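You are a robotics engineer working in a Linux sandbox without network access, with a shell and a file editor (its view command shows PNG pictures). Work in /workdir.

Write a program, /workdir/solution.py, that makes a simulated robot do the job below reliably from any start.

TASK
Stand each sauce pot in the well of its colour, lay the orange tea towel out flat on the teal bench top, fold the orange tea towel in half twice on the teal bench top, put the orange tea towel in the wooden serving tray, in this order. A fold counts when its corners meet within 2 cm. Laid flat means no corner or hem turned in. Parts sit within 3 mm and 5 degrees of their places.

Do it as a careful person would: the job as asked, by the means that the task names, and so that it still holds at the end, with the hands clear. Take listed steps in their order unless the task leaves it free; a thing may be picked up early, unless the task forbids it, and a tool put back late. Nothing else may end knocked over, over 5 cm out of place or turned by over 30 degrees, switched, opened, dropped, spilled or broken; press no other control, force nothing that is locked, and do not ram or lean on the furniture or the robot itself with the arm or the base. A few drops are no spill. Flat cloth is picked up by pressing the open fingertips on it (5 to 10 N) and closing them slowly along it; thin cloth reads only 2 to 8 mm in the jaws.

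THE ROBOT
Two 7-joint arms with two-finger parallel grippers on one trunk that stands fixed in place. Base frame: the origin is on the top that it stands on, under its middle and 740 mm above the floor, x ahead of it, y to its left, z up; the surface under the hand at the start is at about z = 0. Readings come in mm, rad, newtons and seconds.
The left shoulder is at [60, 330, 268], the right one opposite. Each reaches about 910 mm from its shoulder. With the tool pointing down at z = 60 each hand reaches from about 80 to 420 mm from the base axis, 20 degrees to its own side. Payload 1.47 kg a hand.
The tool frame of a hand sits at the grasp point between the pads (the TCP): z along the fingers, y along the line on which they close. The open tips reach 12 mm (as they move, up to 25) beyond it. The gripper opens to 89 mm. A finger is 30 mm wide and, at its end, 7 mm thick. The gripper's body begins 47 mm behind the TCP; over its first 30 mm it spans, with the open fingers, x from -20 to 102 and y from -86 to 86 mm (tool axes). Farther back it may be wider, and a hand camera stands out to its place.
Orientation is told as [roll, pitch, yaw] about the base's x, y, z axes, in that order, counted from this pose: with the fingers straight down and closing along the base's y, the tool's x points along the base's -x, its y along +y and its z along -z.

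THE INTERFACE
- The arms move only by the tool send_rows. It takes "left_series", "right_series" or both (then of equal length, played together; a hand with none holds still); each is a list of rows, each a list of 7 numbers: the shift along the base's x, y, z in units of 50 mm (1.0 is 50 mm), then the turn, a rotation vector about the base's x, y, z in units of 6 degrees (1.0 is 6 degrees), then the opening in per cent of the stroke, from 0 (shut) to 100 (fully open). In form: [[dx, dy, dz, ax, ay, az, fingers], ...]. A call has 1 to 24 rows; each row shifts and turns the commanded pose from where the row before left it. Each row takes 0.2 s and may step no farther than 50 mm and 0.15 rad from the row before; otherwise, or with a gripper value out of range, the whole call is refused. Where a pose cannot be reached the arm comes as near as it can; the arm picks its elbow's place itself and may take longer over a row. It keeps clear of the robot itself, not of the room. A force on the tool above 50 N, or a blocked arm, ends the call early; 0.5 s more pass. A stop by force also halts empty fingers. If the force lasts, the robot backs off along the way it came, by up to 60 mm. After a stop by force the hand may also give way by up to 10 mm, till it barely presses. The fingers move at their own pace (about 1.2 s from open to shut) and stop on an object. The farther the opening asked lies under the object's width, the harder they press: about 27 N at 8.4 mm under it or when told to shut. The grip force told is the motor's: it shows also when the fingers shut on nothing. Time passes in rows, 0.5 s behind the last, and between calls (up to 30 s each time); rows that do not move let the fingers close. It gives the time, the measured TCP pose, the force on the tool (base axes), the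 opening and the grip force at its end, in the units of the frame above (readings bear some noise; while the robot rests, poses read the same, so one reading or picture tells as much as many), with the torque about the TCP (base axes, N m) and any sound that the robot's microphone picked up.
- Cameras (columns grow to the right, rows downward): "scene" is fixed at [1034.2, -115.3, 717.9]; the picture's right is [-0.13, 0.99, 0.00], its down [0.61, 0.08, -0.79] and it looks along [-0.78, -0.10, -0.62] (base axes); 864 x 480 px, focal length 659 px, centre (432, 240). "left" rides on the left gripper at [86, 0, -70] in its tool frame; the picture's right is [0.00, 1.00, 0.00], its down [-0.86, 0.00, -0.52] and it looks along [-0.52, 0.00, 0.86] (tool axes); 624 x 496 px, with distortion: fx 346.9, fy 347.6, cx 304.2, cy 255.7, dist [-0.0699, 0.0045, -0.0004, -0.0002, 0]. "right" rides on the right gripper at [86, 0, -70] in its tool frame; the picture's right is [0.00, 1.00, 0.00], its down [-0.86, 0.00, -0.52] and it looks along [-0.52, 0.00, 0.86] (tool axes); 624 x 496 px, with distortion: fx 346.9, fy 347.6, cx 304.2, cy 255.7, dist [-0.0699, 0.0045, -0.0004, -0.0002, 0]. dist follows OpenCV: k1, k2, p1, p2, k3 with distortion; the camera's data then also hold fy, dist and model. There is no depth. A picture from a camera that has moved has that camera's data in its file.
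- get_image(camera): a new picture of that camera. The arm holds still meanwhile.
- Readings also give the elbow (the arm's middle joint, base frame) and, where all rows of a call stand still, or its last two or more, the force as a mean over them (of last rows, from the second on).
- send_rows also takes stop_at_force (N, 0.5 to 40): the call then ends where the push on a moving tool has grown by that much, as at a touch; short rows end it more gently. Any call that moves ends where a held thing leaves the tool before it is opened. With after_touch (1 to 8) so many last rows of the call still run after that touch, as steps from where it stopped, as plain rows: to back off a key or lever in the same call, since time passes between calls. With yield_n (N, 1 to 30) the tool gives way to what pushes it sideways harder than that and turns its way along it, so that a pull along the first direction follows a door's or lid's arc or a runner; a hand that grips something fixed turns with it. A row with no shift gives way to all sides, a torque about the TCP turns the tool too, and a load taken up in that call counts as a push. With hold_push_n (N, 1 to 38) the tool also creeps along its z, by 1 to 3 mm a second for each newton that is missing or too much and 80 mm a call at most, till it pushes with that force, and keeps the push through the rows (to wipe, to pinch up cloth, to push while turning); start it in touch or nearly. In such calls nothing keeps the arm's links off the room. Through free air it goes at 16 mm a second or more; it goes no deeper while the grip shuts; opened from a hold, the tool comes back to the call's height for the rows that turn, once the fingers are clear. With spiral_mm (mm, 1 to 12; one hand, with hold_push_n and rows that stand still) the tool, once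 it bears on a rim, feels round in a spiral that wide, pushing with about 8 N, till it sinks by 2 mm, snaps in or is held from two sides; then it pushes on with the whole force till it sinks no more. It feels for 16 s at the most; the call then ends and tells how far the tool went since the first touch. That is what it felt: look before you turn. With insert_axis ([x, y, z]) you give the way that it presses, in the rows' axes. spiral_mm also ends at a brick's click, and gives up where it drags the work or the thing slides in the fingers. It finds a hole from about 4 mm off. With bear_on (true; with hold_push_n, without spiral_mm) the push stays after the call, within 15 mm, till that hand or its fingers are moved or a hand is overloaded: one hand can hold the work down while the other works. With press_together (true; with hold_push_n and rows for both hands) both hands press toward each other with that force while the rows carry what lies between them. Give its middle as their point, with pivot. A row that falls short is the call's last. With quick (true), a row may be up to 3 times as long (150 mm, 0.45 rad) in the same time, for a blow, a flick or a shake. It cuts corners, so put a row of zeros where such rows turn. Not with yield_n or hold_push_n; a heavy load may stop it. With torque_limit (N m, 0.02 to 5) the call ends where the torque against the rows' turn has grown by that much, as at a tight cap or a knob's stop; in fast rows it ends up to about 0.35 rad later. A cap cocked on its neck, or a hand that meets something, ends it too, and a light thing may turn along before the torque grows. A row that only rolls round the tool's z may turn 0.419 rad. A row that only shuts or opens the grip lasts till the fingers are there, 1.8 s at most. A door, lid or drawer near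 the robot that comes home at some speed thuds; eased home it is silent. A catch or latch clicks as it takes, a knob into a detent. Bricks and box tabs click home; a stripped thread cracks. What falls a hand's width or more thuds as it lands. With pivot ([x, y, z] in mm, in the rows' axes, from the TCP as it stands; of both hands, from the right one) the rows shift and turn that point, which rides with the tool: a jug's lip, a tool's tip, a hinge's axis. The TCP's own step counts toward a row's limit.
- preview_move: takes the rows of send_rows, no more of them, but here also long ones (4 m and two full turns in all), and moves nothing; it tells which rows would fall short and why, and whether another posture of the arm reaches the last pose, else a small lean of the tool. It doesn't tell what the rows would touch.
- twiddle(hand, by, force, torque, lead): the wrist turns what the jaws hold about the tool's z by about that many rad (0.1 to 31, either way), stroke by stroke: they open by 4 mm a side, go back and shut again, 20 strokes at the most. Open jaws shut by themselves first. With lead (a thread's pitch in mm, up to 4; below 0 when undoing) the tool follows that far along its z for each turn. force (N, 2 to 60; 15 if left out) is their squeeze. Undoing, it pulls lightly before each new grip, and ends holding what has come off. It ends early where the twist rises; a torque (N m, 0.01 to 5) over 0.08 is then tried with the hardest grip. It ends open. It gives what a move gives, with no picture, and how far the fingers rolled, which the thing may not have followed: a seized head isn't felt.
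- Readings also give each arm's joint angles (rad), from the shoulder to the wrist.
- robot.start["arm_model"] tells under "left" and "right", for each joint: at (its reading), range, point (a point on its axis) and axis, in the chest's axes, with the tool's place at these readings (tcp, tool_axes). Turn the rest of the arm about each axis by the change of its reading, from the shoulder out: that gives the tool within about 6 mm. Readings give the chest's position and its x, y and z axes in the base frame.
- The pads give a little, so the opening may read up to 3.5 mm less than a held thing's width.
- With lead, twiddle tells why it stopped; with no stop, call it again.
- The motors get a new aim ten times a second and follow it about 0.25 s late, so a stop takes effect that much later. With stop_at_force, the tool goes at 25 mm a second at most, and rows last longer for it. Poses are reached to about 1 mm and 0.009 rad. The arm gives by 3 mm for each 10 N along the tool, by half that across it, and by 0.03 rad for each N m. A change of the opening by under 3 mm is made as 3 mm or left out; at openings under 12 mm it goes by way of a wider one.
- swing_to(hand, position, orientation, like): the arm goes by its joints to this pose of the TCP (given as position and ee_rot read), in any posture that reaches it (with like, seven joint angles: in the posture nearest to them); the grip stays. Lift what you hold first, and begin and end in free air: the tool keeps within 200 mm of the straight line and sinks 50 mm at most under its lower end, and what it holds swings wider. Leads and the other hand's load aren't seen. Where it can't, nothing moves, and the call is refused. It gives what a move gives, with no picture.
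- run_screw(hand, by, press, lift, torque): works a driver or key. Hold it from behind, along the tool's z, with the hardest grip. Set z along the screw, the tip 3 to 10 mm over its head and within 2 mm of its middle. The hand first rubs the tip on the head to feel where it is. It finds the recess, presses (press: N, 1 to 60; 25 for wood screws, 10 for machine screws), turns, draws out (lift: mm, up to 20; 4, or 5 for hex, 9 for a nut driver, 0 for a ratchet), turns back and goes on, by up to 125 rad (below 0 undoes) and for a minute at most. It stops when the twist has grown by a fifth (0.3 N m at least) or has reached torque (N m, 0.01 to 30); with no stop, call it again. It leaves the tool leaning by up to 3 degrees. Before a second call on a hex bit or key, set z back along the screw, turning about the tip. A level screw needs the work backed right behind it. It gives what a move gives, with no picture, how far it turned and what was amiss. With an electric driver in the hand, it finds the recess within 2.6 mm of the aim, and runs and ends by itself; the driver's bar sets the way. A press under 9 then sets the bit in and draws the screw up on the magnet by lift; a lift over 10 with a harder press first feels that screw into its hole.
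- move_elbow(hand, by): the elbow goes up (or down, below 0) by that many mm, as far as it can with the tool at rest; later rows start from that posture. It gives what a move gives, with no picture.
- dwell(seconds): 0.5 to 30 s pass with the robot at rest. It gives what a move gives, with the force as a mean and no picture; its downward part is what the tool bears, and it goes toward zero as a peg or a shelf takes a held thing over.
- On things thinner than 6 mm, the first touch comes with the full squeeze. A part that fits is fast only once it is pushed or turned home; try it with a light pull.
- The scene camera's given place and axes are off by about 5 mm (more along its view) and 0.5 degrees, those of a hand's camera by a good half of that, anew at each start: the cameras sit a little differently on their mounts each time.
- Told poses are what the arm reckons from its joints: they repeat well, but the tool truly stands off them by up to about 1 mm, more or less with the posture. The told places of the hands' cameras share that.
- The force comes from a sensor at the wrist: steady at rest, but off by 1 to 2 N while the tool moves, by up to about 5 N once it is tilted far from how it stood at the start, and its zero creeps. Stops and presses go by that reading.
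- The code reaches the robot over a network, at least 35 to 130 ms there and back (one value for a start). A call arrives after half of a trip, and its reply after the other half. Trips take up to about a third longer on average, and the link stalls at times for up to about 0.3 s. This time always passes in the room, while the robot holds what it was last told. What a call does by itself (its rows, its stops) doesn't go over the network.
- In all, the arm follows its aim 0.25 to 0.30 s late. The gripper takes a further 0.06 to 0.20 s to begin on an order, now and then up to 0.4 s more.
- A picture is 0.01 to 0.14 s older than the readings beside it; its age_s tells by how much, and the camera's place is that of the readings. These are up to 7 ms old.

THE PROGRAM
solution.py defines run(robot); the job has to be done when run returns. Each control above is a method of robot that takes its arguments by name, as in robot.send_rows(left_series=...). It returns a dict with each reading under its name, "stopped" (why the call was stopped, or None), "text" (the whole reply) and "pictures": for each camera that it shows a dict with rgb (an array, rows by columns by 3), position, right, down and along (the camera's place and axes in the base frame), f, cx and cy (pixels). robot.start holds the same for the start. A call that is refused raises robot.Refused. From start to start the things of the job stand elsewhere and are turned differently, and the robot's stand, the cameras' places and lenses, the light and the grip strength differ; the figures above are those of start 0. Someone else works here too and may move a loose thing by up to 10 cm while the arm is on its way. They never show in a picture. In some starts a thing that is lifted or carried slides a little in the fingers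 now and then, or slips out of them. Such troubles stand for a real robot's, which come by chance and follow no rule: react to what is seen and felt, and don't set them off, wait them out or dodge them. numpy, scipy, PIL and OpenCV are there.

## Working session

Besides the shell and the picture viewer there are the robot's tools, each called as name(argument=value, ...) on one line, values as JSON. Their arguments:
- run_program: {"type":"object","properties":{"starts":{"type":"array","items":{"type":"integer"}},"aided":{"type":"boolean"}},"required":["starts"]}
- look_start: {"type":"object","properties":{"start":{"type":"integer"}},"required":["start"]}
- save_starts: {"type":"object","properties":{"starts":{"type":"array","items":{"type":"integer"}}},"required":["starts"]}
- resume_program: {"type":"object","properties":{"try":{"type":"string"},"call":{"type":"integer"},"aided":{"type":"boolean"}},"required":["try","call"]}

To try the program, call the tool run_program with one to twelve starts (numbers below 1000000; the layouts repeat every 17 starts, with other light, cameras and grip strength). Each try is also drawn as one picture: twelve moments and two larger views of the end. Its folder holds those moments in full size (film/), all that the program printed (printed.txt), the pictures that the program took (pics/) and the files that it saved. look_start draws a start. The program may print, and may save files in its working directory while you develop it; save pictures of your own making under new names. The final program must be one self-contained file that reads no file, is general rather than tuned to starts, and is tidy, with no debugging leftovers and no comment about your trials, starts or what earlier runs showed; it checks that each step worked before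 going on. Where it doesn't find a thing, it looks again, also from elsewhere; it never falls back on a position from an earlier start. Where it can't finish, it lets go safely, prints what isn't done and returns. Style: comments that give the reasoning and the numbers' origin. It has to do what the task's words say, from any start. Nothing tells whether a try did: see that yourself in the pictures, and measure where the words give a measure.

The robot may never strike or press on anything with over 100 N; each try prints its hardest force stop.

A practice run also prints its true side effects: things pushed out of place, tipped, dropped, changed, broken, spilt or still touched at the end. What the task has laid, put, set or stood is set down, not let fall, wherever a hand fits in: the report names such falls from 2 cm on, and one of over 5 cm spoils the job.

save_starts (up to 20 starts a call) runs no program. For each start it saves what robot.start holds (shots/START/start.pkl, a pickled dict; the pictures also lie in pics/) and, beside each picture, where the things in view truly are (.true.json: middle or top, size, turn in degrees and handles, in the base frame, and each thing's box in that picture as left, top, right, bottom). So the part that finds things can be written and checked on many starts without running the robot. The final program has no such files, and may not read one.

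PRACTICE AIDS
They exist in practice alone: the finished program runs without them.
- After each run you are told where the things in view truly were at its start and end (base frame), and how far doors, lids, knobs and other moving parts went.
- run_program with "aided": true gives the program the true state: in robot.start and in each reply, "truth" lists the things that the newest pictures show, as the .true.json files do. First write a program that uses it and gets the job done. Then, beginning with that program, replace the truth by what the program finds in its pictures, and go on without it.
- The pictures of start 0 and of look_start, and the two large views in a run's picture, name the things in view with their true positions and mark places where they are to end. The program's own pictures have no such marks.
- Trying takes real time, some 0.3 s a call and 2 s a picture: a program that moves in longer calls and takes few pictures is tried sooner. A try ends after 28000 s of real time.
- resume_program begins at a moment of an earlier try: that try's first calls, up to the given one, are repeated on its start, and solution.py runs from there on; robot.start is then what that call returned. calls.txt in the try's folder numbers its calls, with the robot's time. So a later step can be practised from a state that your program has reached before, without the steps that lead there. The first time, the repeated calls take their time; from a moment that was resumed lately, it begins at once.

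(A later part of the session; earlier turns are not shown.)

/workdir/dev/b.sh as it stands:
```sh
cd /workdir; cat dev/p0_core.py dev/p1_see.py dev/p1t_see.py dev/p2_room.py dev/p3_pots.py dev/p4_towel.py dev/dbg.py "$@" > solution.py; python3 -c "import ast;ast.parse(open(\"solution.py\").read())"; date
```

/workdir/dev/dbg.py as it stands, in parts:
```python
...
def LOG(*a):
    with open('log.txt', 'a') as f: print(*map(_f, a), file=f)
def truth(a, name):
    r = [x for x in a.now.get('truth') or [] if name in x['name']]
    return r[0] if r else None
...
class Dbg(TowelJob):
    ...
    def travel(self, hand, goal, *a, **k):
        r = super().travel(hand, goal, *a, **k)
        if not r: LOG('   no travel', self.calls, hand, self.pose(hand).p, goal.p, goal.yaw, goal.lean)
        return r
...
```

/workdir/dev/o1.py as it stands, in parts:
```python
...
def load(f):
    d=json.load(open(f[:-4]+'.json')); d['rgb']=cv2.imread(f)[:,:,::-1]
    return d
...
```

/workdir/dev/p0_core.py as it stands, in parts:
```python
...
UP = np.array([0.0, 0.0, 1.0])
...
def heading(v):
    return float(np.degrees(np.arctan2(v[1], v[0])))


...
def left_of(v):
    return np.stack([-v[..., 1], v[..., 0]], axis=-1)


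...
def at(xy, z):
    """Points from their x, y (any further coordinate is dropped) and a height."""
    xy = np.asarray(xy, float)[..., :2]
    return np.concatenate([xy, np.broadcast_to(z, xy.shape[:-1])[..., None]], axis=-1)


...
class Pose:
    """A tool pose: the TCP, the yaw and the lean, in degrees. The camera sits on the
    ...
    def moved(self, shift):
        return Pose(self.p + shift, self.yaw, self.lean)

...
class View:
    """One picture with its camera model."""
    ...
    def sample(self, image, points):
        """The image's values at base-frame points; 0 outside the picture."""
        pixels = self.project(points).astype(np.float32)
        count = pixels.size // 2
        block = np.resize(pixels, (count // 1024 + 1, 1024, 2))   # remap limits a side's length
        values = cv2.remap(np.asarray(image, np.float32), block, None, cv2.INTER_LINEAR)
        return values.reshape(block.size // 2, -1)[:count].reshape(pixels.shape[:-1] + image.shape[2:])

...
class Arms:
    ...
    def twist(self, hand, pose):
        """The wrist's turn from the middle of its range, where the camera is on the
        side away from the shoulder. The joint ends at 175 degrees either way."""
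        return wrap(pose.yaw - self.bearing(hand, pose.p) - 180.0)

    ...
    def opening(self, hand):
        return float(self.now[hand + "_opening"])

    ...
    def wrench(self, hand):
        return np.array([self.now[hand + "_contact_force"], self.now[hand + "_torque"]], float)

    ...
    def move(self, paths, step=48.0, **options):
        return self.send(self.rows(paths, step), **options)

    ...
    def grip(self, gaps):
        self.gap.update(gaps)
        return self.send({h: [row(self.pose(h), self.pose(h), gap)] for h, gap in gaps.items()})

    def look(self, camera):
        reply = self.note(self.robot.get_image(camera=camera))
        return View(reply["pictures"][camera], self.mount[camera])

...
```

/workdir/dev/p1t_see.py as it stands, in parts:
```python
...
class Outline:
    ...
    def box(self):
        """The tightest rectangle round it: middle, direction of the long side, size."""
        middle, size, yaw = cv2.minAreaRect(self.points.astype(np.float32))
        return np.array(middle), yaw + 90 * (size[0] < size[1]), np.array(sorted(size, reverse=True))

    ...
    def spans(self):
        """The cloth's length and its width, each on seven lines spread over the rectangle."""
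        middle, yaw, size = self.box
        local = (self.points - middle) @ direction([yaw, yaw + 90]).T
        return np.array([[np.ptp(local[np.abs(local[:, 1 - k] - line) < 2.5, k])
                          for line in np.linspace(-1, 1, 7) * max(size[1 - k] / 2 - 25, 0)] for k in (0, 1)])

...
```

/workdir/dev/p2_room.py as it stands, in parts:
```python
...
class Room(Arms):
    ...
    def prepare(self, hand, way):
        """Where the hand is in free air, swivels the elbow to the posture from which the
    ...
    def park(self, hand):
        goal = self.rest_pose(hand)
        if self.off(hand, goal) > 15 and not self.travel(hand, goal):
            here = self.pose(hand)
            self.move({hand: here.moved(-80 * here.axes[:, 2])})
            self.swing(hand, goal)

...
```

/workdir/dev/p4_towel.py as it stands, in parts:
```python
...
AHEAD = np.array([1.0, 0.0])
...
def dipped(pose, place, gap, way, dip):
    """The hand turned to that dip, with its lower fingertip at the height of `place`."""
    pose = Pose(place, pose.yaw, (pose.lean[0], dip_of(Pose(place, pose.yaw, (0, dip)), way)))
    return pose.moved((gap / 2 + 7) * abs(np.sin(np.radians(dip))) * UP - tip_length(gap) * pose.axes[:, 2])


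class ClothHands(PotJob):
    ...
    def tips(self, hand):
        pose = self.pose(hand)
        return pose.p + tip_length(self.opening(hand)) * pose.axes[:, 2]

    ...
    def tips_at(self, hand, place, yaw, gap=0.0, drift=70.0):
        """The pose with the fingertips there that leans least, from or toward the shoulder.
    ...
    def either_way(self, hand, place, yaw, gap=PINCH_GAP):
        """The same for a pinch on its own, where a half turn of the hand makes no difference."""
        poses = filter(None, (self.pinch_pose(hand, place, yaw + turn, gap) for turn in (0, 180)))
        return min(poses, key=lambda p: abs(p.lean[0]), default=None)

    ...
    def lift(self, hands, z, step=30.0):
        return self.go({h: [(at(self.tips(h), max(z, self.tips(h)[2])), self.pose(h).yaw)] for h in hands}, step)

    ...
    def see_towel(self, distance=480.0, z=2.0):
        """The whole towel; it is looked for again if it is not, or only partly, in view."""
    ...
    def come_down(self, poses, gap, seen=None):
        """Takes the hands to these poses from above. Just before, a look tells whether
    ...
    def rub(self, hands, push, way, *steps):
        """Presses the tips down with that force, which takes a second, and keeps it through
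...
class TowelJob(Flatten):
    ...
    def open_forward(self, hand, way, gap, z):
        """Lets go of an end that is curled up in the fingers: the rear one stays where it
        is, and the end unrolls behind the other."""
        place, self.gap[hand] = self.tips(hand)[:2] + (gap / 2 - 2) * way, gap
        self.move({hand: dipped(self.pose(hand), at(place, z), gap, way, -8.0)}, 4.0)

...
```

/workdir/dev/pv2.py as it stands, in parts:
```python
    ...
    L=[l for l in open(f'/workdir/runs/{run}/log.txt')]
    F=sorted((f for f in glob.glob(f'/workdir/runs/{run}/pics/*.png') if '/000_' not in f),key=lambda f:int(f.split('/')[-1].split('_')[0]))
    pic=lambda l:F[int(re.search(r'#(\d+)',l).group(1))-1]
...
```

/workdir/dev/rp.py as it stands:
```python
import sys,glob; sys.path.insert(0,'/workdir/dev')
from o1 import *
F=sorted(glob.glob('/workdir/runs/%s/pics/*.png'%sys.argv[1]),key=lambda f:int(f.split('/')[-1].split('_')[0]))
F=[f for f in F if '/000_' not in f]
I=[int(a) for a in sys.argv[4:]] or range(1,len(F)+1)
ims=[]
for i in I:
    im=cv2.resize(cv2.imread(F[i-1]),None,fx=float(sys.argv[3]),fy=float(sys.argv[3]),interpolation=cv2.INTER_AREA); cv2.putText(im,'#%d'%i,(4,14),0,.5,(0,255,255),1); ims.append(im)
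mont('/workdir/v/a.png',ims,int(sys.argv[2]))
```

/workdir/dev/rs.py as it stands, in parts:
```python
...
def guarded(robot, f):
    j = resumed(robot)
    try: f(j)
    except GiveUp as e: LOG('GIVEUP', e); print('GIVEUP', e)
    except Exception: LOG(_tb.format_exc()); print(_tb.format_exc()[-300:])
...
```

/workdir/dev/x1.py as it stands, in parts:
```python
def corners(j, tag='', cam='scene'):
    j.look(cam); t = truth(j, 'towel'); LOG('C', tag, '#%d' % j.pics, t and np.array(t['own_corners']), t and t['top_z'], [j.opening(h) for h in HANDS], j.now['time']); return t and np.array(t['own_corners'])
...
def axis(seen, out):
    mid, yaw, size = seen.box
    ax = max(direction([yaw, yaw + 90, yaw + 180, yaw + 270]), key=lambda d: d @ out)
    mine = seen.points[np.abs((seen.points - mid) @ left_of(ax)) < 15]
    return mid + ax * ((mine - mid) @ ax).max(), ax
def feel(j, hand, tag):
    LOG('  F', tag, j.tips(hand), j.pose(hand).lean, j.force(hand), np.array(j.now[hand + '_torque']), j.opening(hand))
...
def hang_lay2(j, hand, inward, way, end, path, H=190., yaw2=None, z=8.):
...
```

View /workdir/v/a.png

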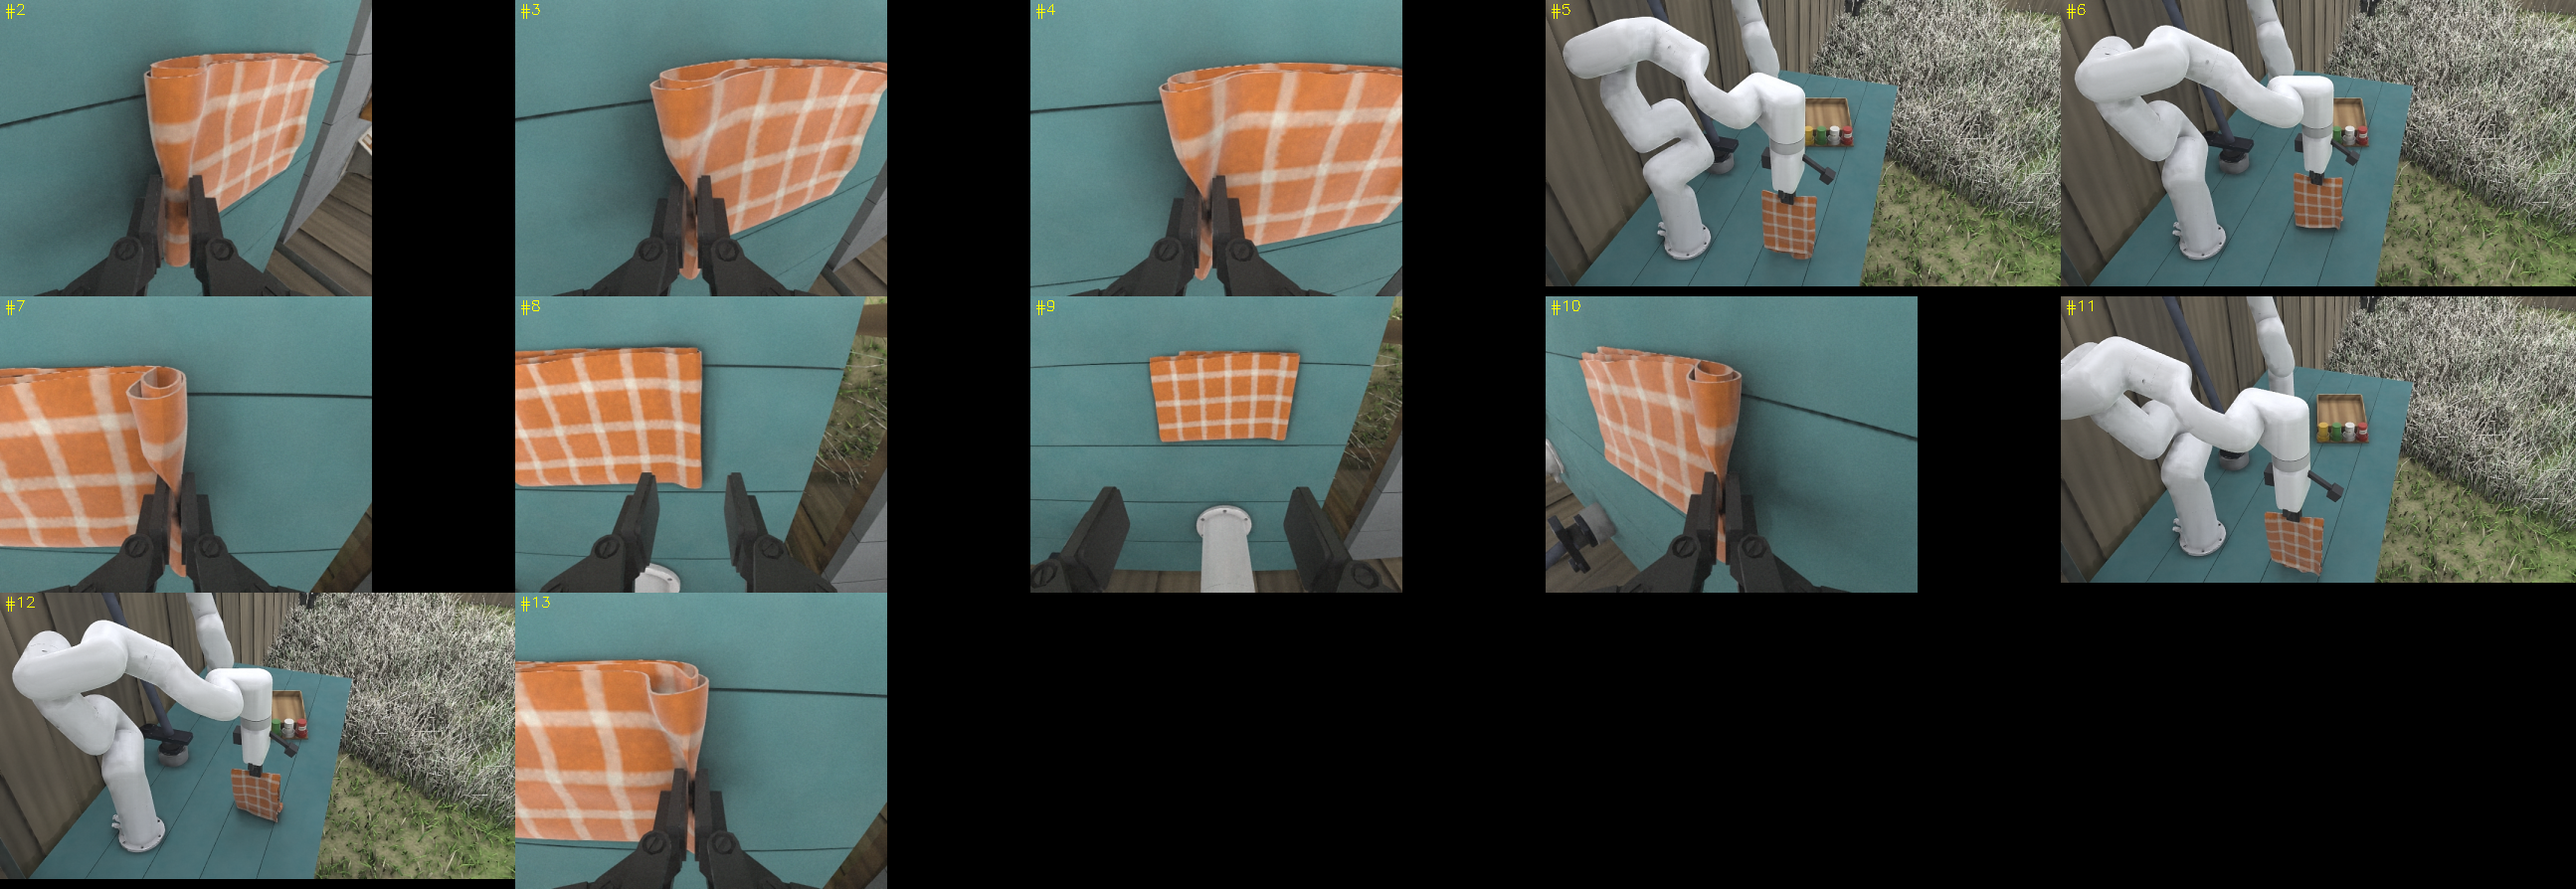

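```bash
cd /workdir; cat >> dev/xm.py <<'EOF'
def cpress(j, hand, edge, inward, gap=50., push=10., depth=16.):
    pose = j.either_way(hand, edge + depth * inward, heading(inward), gap)
    j.come_down({hand: pose.moved(4 * UP)}, gap); j.rub([hand], push, AHEAD); corners(j, 'pressed', hand); j.lift([hand], 50.); corners(j, 'after', hand)
def fgrip3(j, hand, edge, inward, theta, gap, depth, turn=None, touch=False):
    LOG('FG', hand, edge, dict(theta=theta, gap=gap, depth=depth))
    def pose(run, z, t, th=theta, g=gap): return dipped(Pose(np.zeros(3), heading(inward) + t), at(edge + run * inward, z), g, -inward, th)
    if turn is None: turn = min((90, -90), key=lambda t: abs(j.twist(hand, pose(0, 0, t))))
    j.gap[hand] = gap
    j.travel(hand, pose(-10, 60, turn))
    j.move({hand: pose(-10, 14, turn)}, 15.)
    if touch: LOG('  touch', j.move({hand: pose(-10, -6, turn)}, 3., stop_at_force=3.), j.tips(hand), pose(-10, 0, turn).p - j.pose(hand).p, j.wrench(hand))
    j.move({hand: [pose(depth - 16, 1.5, turn), pose(depth, 1.5, turn)]}, 10.)
    feel(j, hand, 'in'); corners(j, 'in', hand)
    j.grip({hand: 0.0}); feel(j, hand, 'shut'); corners(j, 'shut', hand)
EOF
cat dev/xm.py > dev/x1.py; cat >> dev/x1.py <<'EOF'
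PATH = ((-330, 215), (-310, 182), (-220, 174), (-160, 140), (-90, 85), (-40, 45), (0, 11))
def exp(j):
    j.last_seen = np.array([354., -343.]); j.folded_toward = np.array([0, -1.])
    seen = j.see_towel(330., 8.)
    edge, out = axis(seen, np.array([0, 1.]))
    j.park('left')
    cpress(j, 'right', edge, -out)
    seen = j.see_towel(330., 8.)
    edge, out = axis(seen, np.array([0, 1.]))
    fgrip3(j, 'right', edge, -out, 60., 28., 16., touch=True)
    hang_lay2(j, 'right', -out, -out, np.array([354., -400.]), PATH)
    j.last_seen = np.array([354., -300.]); seen = j.see_towel(330., 8.)
    edge, out = axis(seen, np.array([0, -1.]))
    fgrip3(j, 'right', edge, -out, 60., 28., 18.)
    hang_lay2(j, 'right', -out, out, np.array([354., -400.]), PATH)
    j.last_seen = np.array([354., -300.]); seen = j.see_towel(330., 8.)
def run(robot): guarded(robot, exp)
EOF
python3 dev/rs.py dev/x1.py 049_start35:552
```

```text
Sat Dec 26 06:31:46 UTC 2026
049_start35 ['347', '552.5', 's', 'send_rows']
```

resume_program(try="049_start35", call=347, aided=true)

```text
start 35: the program ran to its end; ended at 631 s after 59 calls; force stops 0; side effects: none; picture: runs/057_start35/film.png
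truly, at the start (base frame, mm): wooden serving tray middle [299.0, 352.0, 16.0], turned -164.0 degrees; chilli sauce pot middle [142.0, -191.0, 30.0], turned -109.0 degrees; garlic sauce pot middle [49.0, 97.0, 30.0], turned -7.0 degrees; mint sauce pot middle [134.0, 53.0, 30.0], turned 180.0 degrees; mango sauce pot middle [367.0, 42.0, 30.0], turned 150.0 degrees; orange tea towel middle [406.0, -228.0, 25.0], its own corners [[474.0, -292.0, 16.0], [384.0, -271.0, 1.0], [428.0, -193.0, 27.0], [475.0, -288.0, 44.0]], 19% lying open; teal bench top top [200.0, 100.0, 0.0], turned 90.0 degrees; serving tray top [290.0, 381.0, 6.0], turned -164.0 degrees
truly, at the end (base frame, mm): wooden serving tray middle [299.0, 351.0, 16.0], turned -164.0 degrees; chilli sauce pot middle [403.0, 251.0, 36.0], turned 38.0 degrees; garlic sauce pot middle [358.0, 238.0, 36.0], turned -22.0 degrees; mint sauce pot middle [311.0, 224.0, 36.0], turned -129.0 degrees; mango sauce pot middle [264.0, 211.0, 36.0], turned -161.0 degrees; orange tea towel middle [347.0, -265.0, 10.0], its own corners [[412.0, -414.0, 7.0], [415.0, -314.0, 1.0], [417.0, -320.0, 3.0], [329.0, -237.0, 15.0]], 28% lying open; teal bench top top [200.0, 100.0, 0.0], turned 90.0 degrees; serving tray top [290.0, 381.0, 6.0], turned -164.0 degrees
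```

```bash
cd /workdir; cat runs/057_start35/log.txt; python3 dev/rp.py 057_start35 5 0.6 2 3 5 6 7 9 10 11 12 13 14 16 17 18
```

```text
area 1 [365,-248] 19.6 0.109
  pic #1 right t 556 (0.25 ([354,-344] 89.9 [202,150]) [198,137] [201,149] [4.4,5.5,3.6,0.6] 1) {24 [[411,-441,19],[418,-437,1],[421,-442,3],[416,-430,22]] 0.27}
C pressed #2 [[413,-439,19],[418,-437,1],[421,-443,3],[419,-431,20]] 20 (39.7 50.8) 568
C after #3 [[413,-439,19],[418,-437,1],[421,-443,3],[418,-431,20]] 20 (39.7 50) 570
  pic #4 right t 573 (0.25 ([355,-343] 90 [201,147]) [198,138] [201,147] [2.8,6.4,2.1,2.3] 1) {20 [[413,-439,19],[418,-437,1],[421,-443,3],[418,-431,20]] 0.27}
FG right [355,-243] {60 28 16}
   swivel right 2.02 0.397 0.573
  touch stopped in row 6 (right hand): the force on the tool changed by as much as was asked; the commanded pose now lies on the row's line, as far along as the tool got [355,-233,22] [-0.25,-0.2,-3.43] [[1.1,-1.3,1.2],[0.35,0.07,-0.19]]
  F in [355,-259,20] [-0.1,59.3] [1.5,1.0,4.8] [0.62,0.09,-0.23] 28.1
C in #5 [[413,-439,19],[418,-437,1],[421,-443,3],[418,-431,20]] 21 (39.7 28.1) 583
  F shut [355,-259,20] [0.2,60.0] [0.9,-1.5,0.7] [0.31,0.05,-0.16] 0
C shut #6 [[413,-440,19],[418,-437,1],[421,-443,3],[418,-431,20]] 31 (39.7 0) 584
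C hang #7 [[413,-437,20],[418,-437,1],[421,-443,3],[418,-431,20]] 20 (39.7 0) 588
[355,-299,221]
([0.0,0.0] [0.0,0.0] [0.0,0.0] [0.0,0.0] [0.0,0.0] [0.0,0.0] [0.0,0.0])
C swept #8 [[413,-437,20],[418,-437,1],[421,-443,3],[418,-431,20]] 20 (39.7 0) 594
C down #9 [[413,-437,20],[418,-437,1],[421,-443,3],[418,-431,20]] 20 (39.7 0) 598
C laid #10 [[410,-447,13],[418,-437,1],[421,-443,3],[418,-431,23]] 23 (39.7 40) 602
  pic #11 right t 603 (0.255 ([355,-348] 90.1 [206,148]) [201,138] [205,147] [8.8,4.9,2.0,0.5] 1) {23 [[410,-447,13],[418,-437,1],[421,-443,3],[418,-431,23]] 0.27}
FG right [355,-450] {60 28 18}
  F in [355,-432,21] [0.0,-59.3] [-0.3,-1.4,1.5] [-0.13,-0.05,-0.09] 27.5
C in #12 [[410,-447,14],[418,-437,1],[421,-443,3],[418,-430,23]] 23 (39.7 27.5) 609
  F shut [355,-432,20] [0.3,-59.9] [-0.1,-0.7,-1.2] [0.1,-0.01,-0.05] 1.9
C shut #13 [[410,-445,18],[418,-437,1],[420,-443,3],[419,-430,23]] 23 (39.7 1.9) 611
C hang #14 [[411,-395,225],[418,-437,1],[421,-443,2],[356,-442,54]] 228 (39.7 1.9) 615
[355,-392,221]
([0.0,0.0] [0.0,0.0] [0.0,0.0] [0.0,0.0] [0.0,0.0] [0.0,0.0] [0.0,0.0])
C swept #15 [[410,-186,177],[413,-311,1],[416,-317,2],[336,-143,13]] 182 (39.7 1.9) 621
C down #16 [[412,-411,16],[415,-314,1],[417,-320,3],[329,-238,15]] 42 (39.7 1.9) 626
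C laid #17 [[412,-414,7],[415,-314,1],[417,-320,3],[329,-237,15]] 42 (39.7 40) 629
  pic #18 right t 631 (0.287 ([339,-295] 92.2 [244,163]) [144,98] [244,162] [12.0,6.9,24.2,8.8] 1) {42 [[412,-414,7],[415,-314,1],[417,-320,3],[329,-237,15]] 0.28}
```

View /workdir/v/a.png

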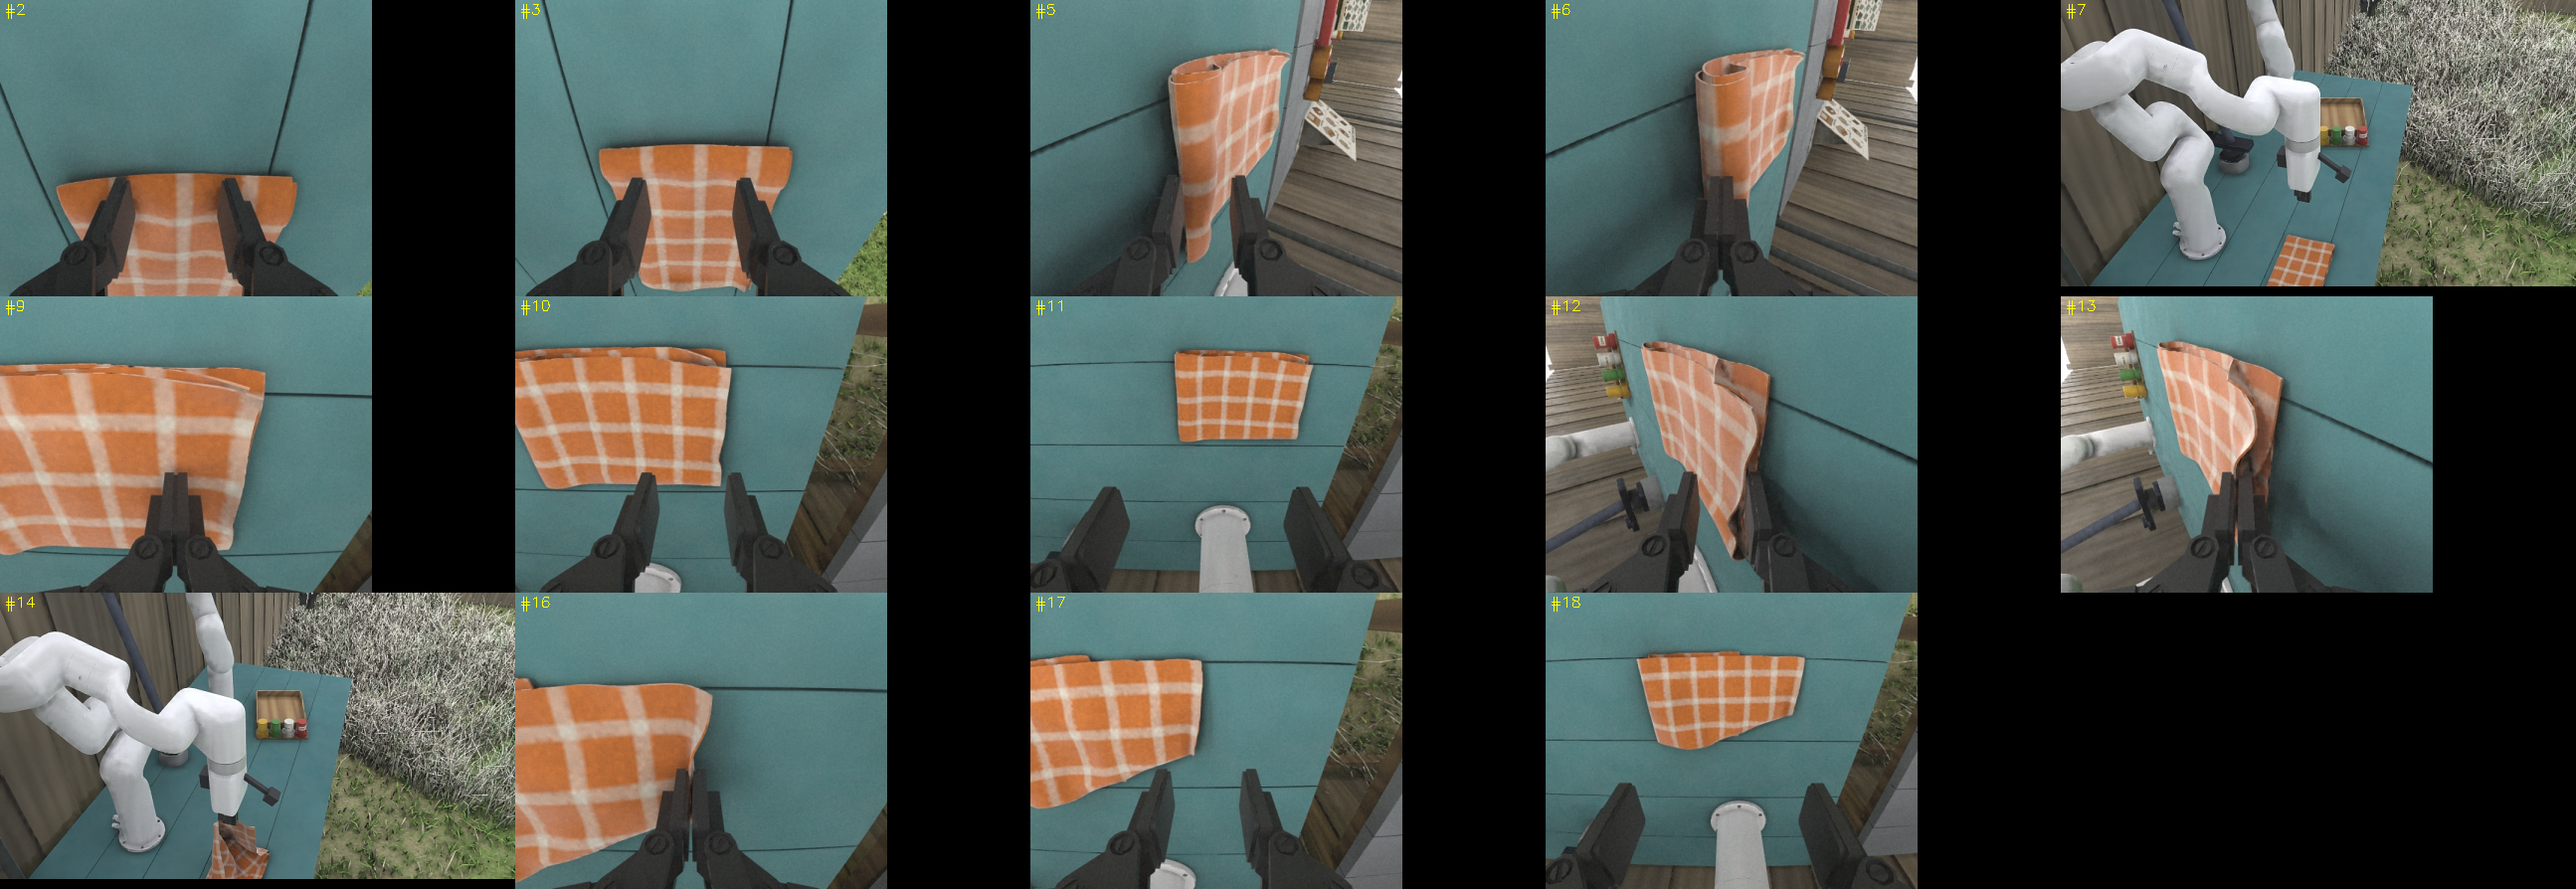

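```bash
cd /workdir; cat dev/o1.py | head -30; cat > dev/side.py <<'EOF'
"""side.py RUN:idx:x:y0 ... rectified side views on the plane x"""
import sys,glob,json,cv2,numpy as np,re
exec(open('/workdir/dev/p0_core.py').read())
out=[]
for a in sys.argv[1:]:
    run,i,x,y0=a.split(':'); f=sorted(glob.glob(f'/workdir/runs/{run}/pics/*.png'),key=lambda s:int(s.split('/')[-1].split('_')[0]))[int(i)-1]
    d=json.load(open(f[:-4]+'.json')); d['rgb']=cv2.imread(f)
    hand=f.split('_')[-1][:-4]; m=np.zeros(6)
    for l in open('/workdir/runs/033_start35/log.txt'):
        if l.startswith('mount') and l.split()[2]==hand: m=np.array(json.loads(re.search(r'\[.*?\]',l).group()))
    v=View(d,m); ys=float(y0)+np.arange(-70,30,.125); zs=np.arange(45,-10,-.125)
    P=np.stack(np.broadcast_arrays(float(x),ys[None],zs[:,None]),-1)
    im=v.sample(v.rgb,P).astype(np.uint8).copy()
    for z in range(0,41,10): cv2.line(im,(0,int((45-z)*8)),(800,int((45-z)*8)),(255,255,0),1)
    for y in range(-60,21,20): cv2.line(im,((y+70)*8,0),((y+70)*8,440),(255,255,0),1)
    cv2.putText(im,a,(5,15),0,.5,(0,255,255)); out.append(im)
while len(out)%2: out.append(out[0]*0)
cv2.imwrite('/workdir/v/a.png',np.vstack([np.hstack(out[k:k+2]) for k in range(0,len(out),2)]))
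EOF
python3 dev/side.py 054_start35:3:421:-243 054_start35:4:421:-243 057_start35:5:421:-243 057_start35:6:421:-243 056_start35:2:421:-243 056_start35:3:421:-243
```

```text
import sys, json, numpy as np, cv2, time
sys.path.insert(0,'/workdir/dev'); from mont import mont
exec(''.join(open('/workdir/dev/'+f).read() for f in ('p0_core.py','p1_see.py','p1t_see.py')))
BENCH=rectangle(np.array([200.,-100]),0,np.array([700,1400])); FAR=Tray((300,2000),0)
def load(f):
    d=json.load(open(f[:-4]+'.json')); d['rgb']=cv2.imread(f)[:,:,::-1]
    return d
def draw(f, cell=1.3, half=(190,270), bench=BENCH, tray=FAR):
    v=View(load(f)); o=Outline(v,bench,tray); draw.o=o
    mid=o.box[0] if o.found else np.array([350,-300.])
    g=Grid(mid-half,mid+half,cell)
    im=(v.sample(v.colour,at(g.xy,2)).clip(0,1)*255).astype(np.uint8)[:,:,::-1].copy()
    px=lambda p:tuple(int(round(c)) for c in g.index(p)[::-1])
    draw.px=px
    if o.found:
        for p,fr in zip(o.points[::2],o.free[::2]):
            c,r=px(p)
            if 0<=r<im.shape[0] and 0<=c<im.shape[1]: im[r,c]=(0,255,0) if fr else (255,0,255)
        for c in o.corners: cv2.circle(im,px(c.place),2,(255,0,0),-1)
        for h in o.hems:
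            for m in h.marks: cv2.circle(im,px(m+6*h.first[1]*(1+(h.first[0]@left_of(h.first[1])>0))),2,(0,0,0) if h.first[0]@left_of(h.first[1])>0 else (255,255,0),-1)
            cv2.putText(im,'%.2f/%d'%(h.score,len(h.marks)),px(h.marks[0]),0,.35,(255,255,255),1)
        if o.share>=.8:
            for c,u in zip(o.frame,o.cuts): cv2.putText(im,'%.0f'%u,px(c),0,.4,(255,255,255),1)
        cv2.putText(im,'%.2f %s %s'%(o.share,o.box[2].round().astype(int),o.spans.min(1).round().astype(int)),(30,28),0,0.4,(0,255,255),1)
    for x in range(-200,800,100): cv2.putText(im,str(x),(0,int(g.index((x,0))[0])+4),0,.35,(255,255,255),1)
    for y in range(-900,900,100): cv2.putText(im,'|'+str(y),(int(g.index((0,y))[1])-2,im.shape[0]-4),0,.35,(255,255,255),1)
    cv2.putText(im,'/'.join([p for p in f.split('/') if p not in('runs','pics','','workdir')])[:-4],(30,14),0,0.4,(0,255,255),1)
    return im
if __name__=='__main__':
```

View /workdir/v/a.png

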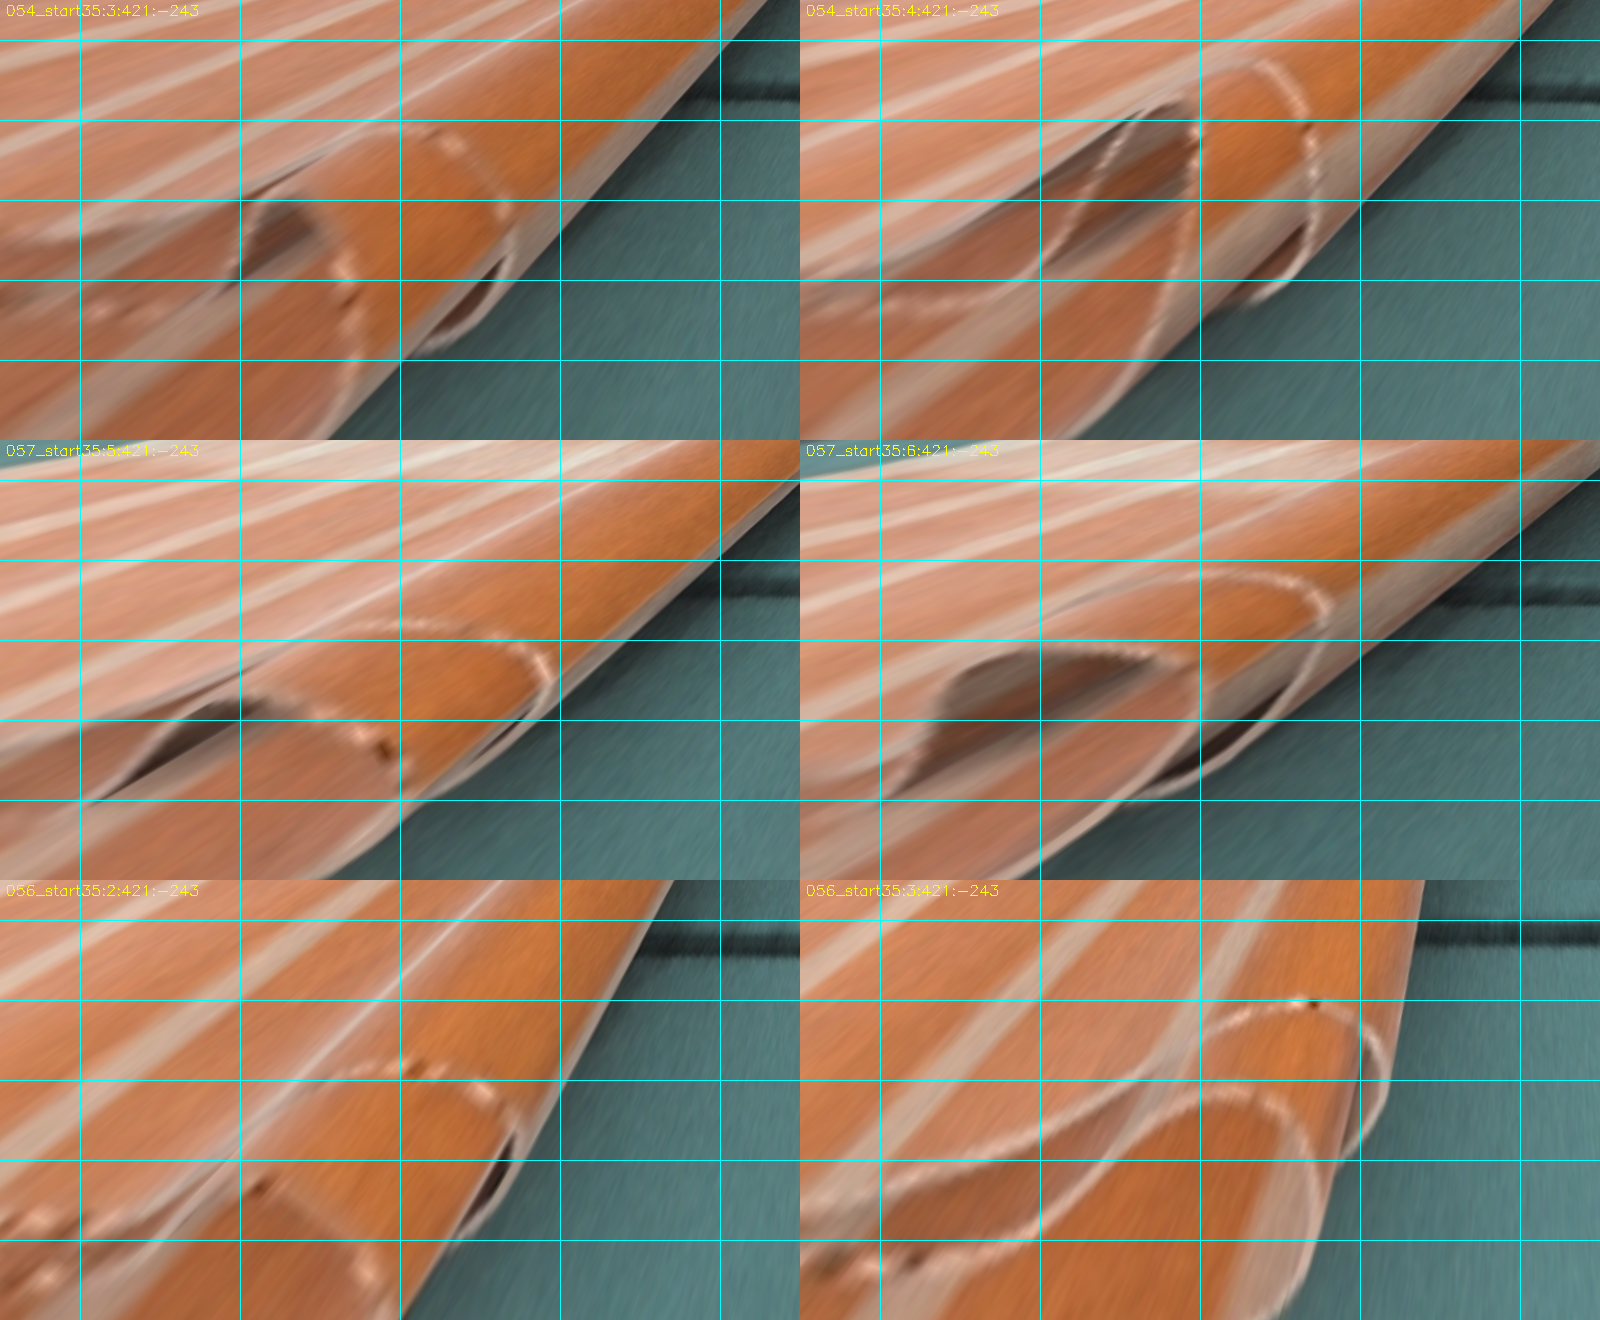

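```bash
cd /workdir; cat >> dev/xm.py <<'EOF'
def rel(c, way):
    c = np.array(c); d = np.linalg.norm(c[:, None] - c, axis=2).max()
    return ('along', (c[:, :2] - c[:, :2].mean(0)) @ way, 'across', (c[:, :2] - c[:, :2].mean(0)) @ left_of(way), 'z', c[:, 2], 'D', d)
def tc(j): return np.array(truth(j, 'towel')['own_corners'])
def fgrip4(j, hand, edge, inward, theta, gap, depth):
    def pose(run, z, t): return dipped(Pose(np.zeros(3), heading(inward) + t), at(edge + run * inward, z), gap, -inward, theta)
    turn = min((90, -90), key=lambda t: abs(j.twist(hand, pose(0, 0, t))))
    j.gap[hand] = gap
    j.travel(hand, pose(-10, 50, turn))
    for k in range(4):
        j.move({hand: [pose(-6, 10, turn), pose(depth - 14, 1.5, turn), pose(depth, 1.5, turn)]}, 12.)
        j.grip({hand: 0.0}); LOG('FG', theta, gap, depth, 'reads', j.opening(hand))
        if 1.2 < j.opening(hand) < 8: return True
        depth += 3 if j.opening(hand) < 2 else -3
        j.grip({hand: gap})
    return False
def cycle(j, hand, out, theta, gap, depth, way=np.array([0, -1.]), end=np.array([354., -400.])):
    seen = j.see_towel(330., 8.); LOG('  R', *rel(tc(j), -out))
    if seen.box[2][0] > 228 or seen.spans[1].min() < 125: return False
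    edge, out = axis(seen, out); inward = -out
    if not fgrip4(j, hand, edge, inward, theta, gap, depth): return False
    p, yaw = j.tips(hand)[:2], j.pose(hand).yaw
    j.move({hand: [j.tips_at(hand, at(p + 10 * inward, 70), yaw, drift=10.), j.tips_at(hand, at(p + 40 * inward, 220), yaw, drift=10.)]}, 30.)
    j.look('scene'); LOG('  H', '#%d' % j.pics, j.opening(hand), *rel(tc(j), inward))
    poses = [j.tips_at(hand, at(end + r * way, z), 180., drift=10.) for r, z in PATH]
    j.travel(hand, poses[0], 30.); j.prepare(hand, poses[1:])
    j.move({hand: poses[1:]}, 20.)
    j.open_forward(hand, way, 40., 8.); j.lift([hand], 90.); j.last_seen = end - 100 * way
    return True
PATH = ((-330, 215), (-310, 182), (-220, 174), (-160, 140), (-90, 85), (-40, 45), (0, 11))
EOF
cat dev/xm.py > dev/x1.py; cat >> dev/x1.py <<'EOF'
def exp(j):
    j.last_seen = np.array([354., -343.]); j.folded_toward = np.array([0, -1.])
    seen = j.see_towel(330., 8.)
    edge, out = axis(seen, np.array([0, 1.]))
    j.park('left')
    cpress(j, 'right', edge, -out)
    for th, gap, depth in ((45, 32, 19), (38, 34, 17), (45, 32, 22), (38, 34, 20), (50, 32, 22), (30, 34, 16)):
        if not cycle(j, 'right', out, th, gap, depth): break
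        out = np.array([0, -1.])
    j.see_towel(330., 8.); LOG('  R', *rel(tc(j), -out))
def run(robot): guarded(robot, exp)
EOF
python3 dev/rs.py dev/x1.py 049_start35:552
```

```text
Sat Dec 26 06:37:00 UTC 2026
049_start35 ['347', '552.5', 's', 'send_rows']
```

resume_program(try="049_start35", call=347, aided=true)

```text
start 35: the program ran to its end; ended at 718 s after 102 calls; force stops 0; side effects: none; picture: runs/058_start35/film.png
truly, at the start (base frame, mm): wooden serving tray middle [299.0, 352.0, 16.0], turned -164.0 degrees; chilli sauce pot middle [142.0, -191.0, 30.0], turned -109.0 degrees; garlic sauce pot middle [49.0, 97.0, 30.0], turned -7.0 degrees; mint sauce pot middle [134.0, 53.0, 30.0], turned 180.0 degrees; mango sauce pot middle [367.0, 42.0, 30.0], turned 150.0 degrees; orange tea towel middle [406.0, -228.0, 25.0], its own corners [[474.0, -292.0, 16.0], [384.0, -271.0, 1.0], [428.0, -193.0, 27.0], [475.0, -288.0, 44.0]], 19% lying open; teal bench top top [200.0, 100.0, 0.0], turned 90.0 degrees; serving tray top [290.0, 381.0, 6.0], turned -164.0 degrees
truly, at the end (base frame, mm): wooden serving tray middle [299.0, 351.0, 16.0], turned -164.0 degrees; chilli sauce pot middle [403.0, 251.0, 36.0], turned 38.0 degrees; garlic sauce pot middle [358.0, 238.0, 36.0], turned -22.0 degrees; mint sauce pot middle [311.0, 224.0, 36.0], turned -129.0 degrees; mango sauce pot middle [264.0, 211.0, 36.0], turned -161.0 degrees; orange tea towel middle [357.0, -314.0, 4.0], its own corners [[424.0, -230.0, 1.0], [416.0, -217.0, 11.0], [419.0, -214.0, 2.0], [418.0, -218.0, 1.0]], 26% lying open; teal bench top top [200.0, 100.0, 0.0], turned 90.0 degrees; serving tray top [290.0, 381.0, 6.0], turned -164.0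 degrees
```

```bash
cd /workdir; cut -c1-150 runs/058_start35/log.txt
```

```text
area 1 [365,-248] 19.6 0.109
  pic #1 right t 556 (0.251 ([354,-344] 90 [202,150]) [198,138] [201,148] [4.7,6.5,2.6,1.7] 1) {24 [[411,-441,19],[418,-437,1],[421,-442,3],[416,-430,
C pressed #2 [[413,-439,19],[418,-437,1],[421,-443,3],[419,-431,20]] 20 (39.7 50.8) 568
C after #3 [[413,-439,19],[418,-437,1],[421,-443,3],[418,-431,20]] 20 (39.7 50) 569
  pic #4 right t 573 (0.249 ([356,-343] 90.8 [202,147]) [197,137] [202,145] [0.9,6.0,1.7,1.3] 1) {20 [[413,-439,19],[418,-437,1],[421,-443,3],[418,-43
  R along [1.5,-0.5,5.5,-6.5] across [-4.5,0.5,3.5,0.5] z [19.0,1.0,3.0,20.0] D 21
FG 45 32 19 reads 14
FG 45 32 16 reads 1.9
  H #5 1.9 along [17.8,-25.4,-8.2,15.8] across [2.8,-7.7,2.1,2.8] z [30.0,30.0,24.0,32.0] D 44.4
  pic #6 right t 600 (0.251 ([359,-304] 87 [206,143]) [200,138] [206,142] [7.0,6.2,1.1,0.5] 1) {18 [[431,-219,1],[426,-213,11],[428,-207,3],[428,-212,
  R along [-6.2,-0.2,5.8,0.8] across [-2.75,2.25,0.25,0.25] z [1.0,11.0,3.0,1.0] D 12.7
FG 38 34 17 reads 2.7
  H #7 2.4 along [-19.4,22.9,11.3,-14.8] across [-7.8,7.5,-0.2,0.5] z [30.0,28.0,24.0,24.0] D 45
  pic #8 right t 622 (0.255 ([354,-311] 89.9 [206,144]) [203,140] [204,142] [4.3,5.5,3.1,1.2] 1) {17 [[423,-225,1],[414,-215,10],[419,-213,2],[418,-21
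  R along [-7.8,2.2,4.2,1.2] across [-4.5,4.5,-0.5,0.5] z [1.0,10.0,2.0,1.0] D 16.2
FG 45 32 22 reads 3.5
  H #9 3.2 along [-18.5,23.5,9.5,-14.5] across [-6.3,4.8,-1.2,2.7] z [34.0,32.0,26.0,26.0] D 43.5
  pic #10 right t 646 (0.255 ([357,-316] 89.2 [205,145]) [204,140] [204,142] [5.6,6.3,0.7,1.6] 1) {18 [[426,-233,1],[417,-218,10],[421,-217,2],[420,-2
  R along [-10.8,4.2,5.2,1.2] across [-5.0,4.0,0.0,1.0] z [1.0,10.0,2.0,1.0] D 19.7
FG 38 34 20 reads 3.2
  H #11 3.2 along [-16.4,23.4,7.5,-14.5] across [-4.23,4.33,-0.89,0.8] z [35.0,33.0,28.0,29.0] D 40.8
  pic #12 right t 669 (0.255 ([355,-314] 90 [205,144]) [203,139] [205,142] [7.0,8.0,1.4,0.5] 1) {17 [[424,-228,1],[415,-217,11],[419,-214,2],[419,-218
  R along [-8.8,2.2,5.2,1.2] across [-4.75,4.25,0.25,0.25] z [1.0,11.0,2.0,1.0] D 17.4
FG 50 32 22 reads 3.2
  H #13 2.7 along [-17.5,23.5,8.5,-14.5] across [-5.0,3.0,-1.0,3.0] z [33.0,32.0,25.0,25.0] D 41.8
  pic #14 right t 694 (0.255 ([358,-313] 89.5 [206,144]) [202,140] [205,143] [5.7,8.3,1.0,1.2] 1) {18 [[428,-229,1],[419,-215,10],[422,-214,2],[422,-2
  R along [-10.2,3.8,4.8,1.8] across [-5.2,3.8,0.8,0.8] z [1.0,10.0,2.0,1.0] D 18.9
FG 30 34 16 reads 3.5
  H #15 3.2 along [-18.0,23.0,9.0,-14.0] across [-4.15,1.19,-0.93,3.89] z [36.0,35.0,28.0,29.0] D 41.3
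  pic #16 right t 717 (0.255 ([355,-315] 90 [204,145]) [203,139] [204,142] [6.5,7.2,2.2,0.4] 1) {17 [[424,-230,1],[416,-217,11],[419,-214,2],[418,-218
  R along [-10.2,2.8,5.8,1.8] across [-4.75,3.25,0.25,1.25] z [1.0,11.0,2.0,1.0] D 18.2
```

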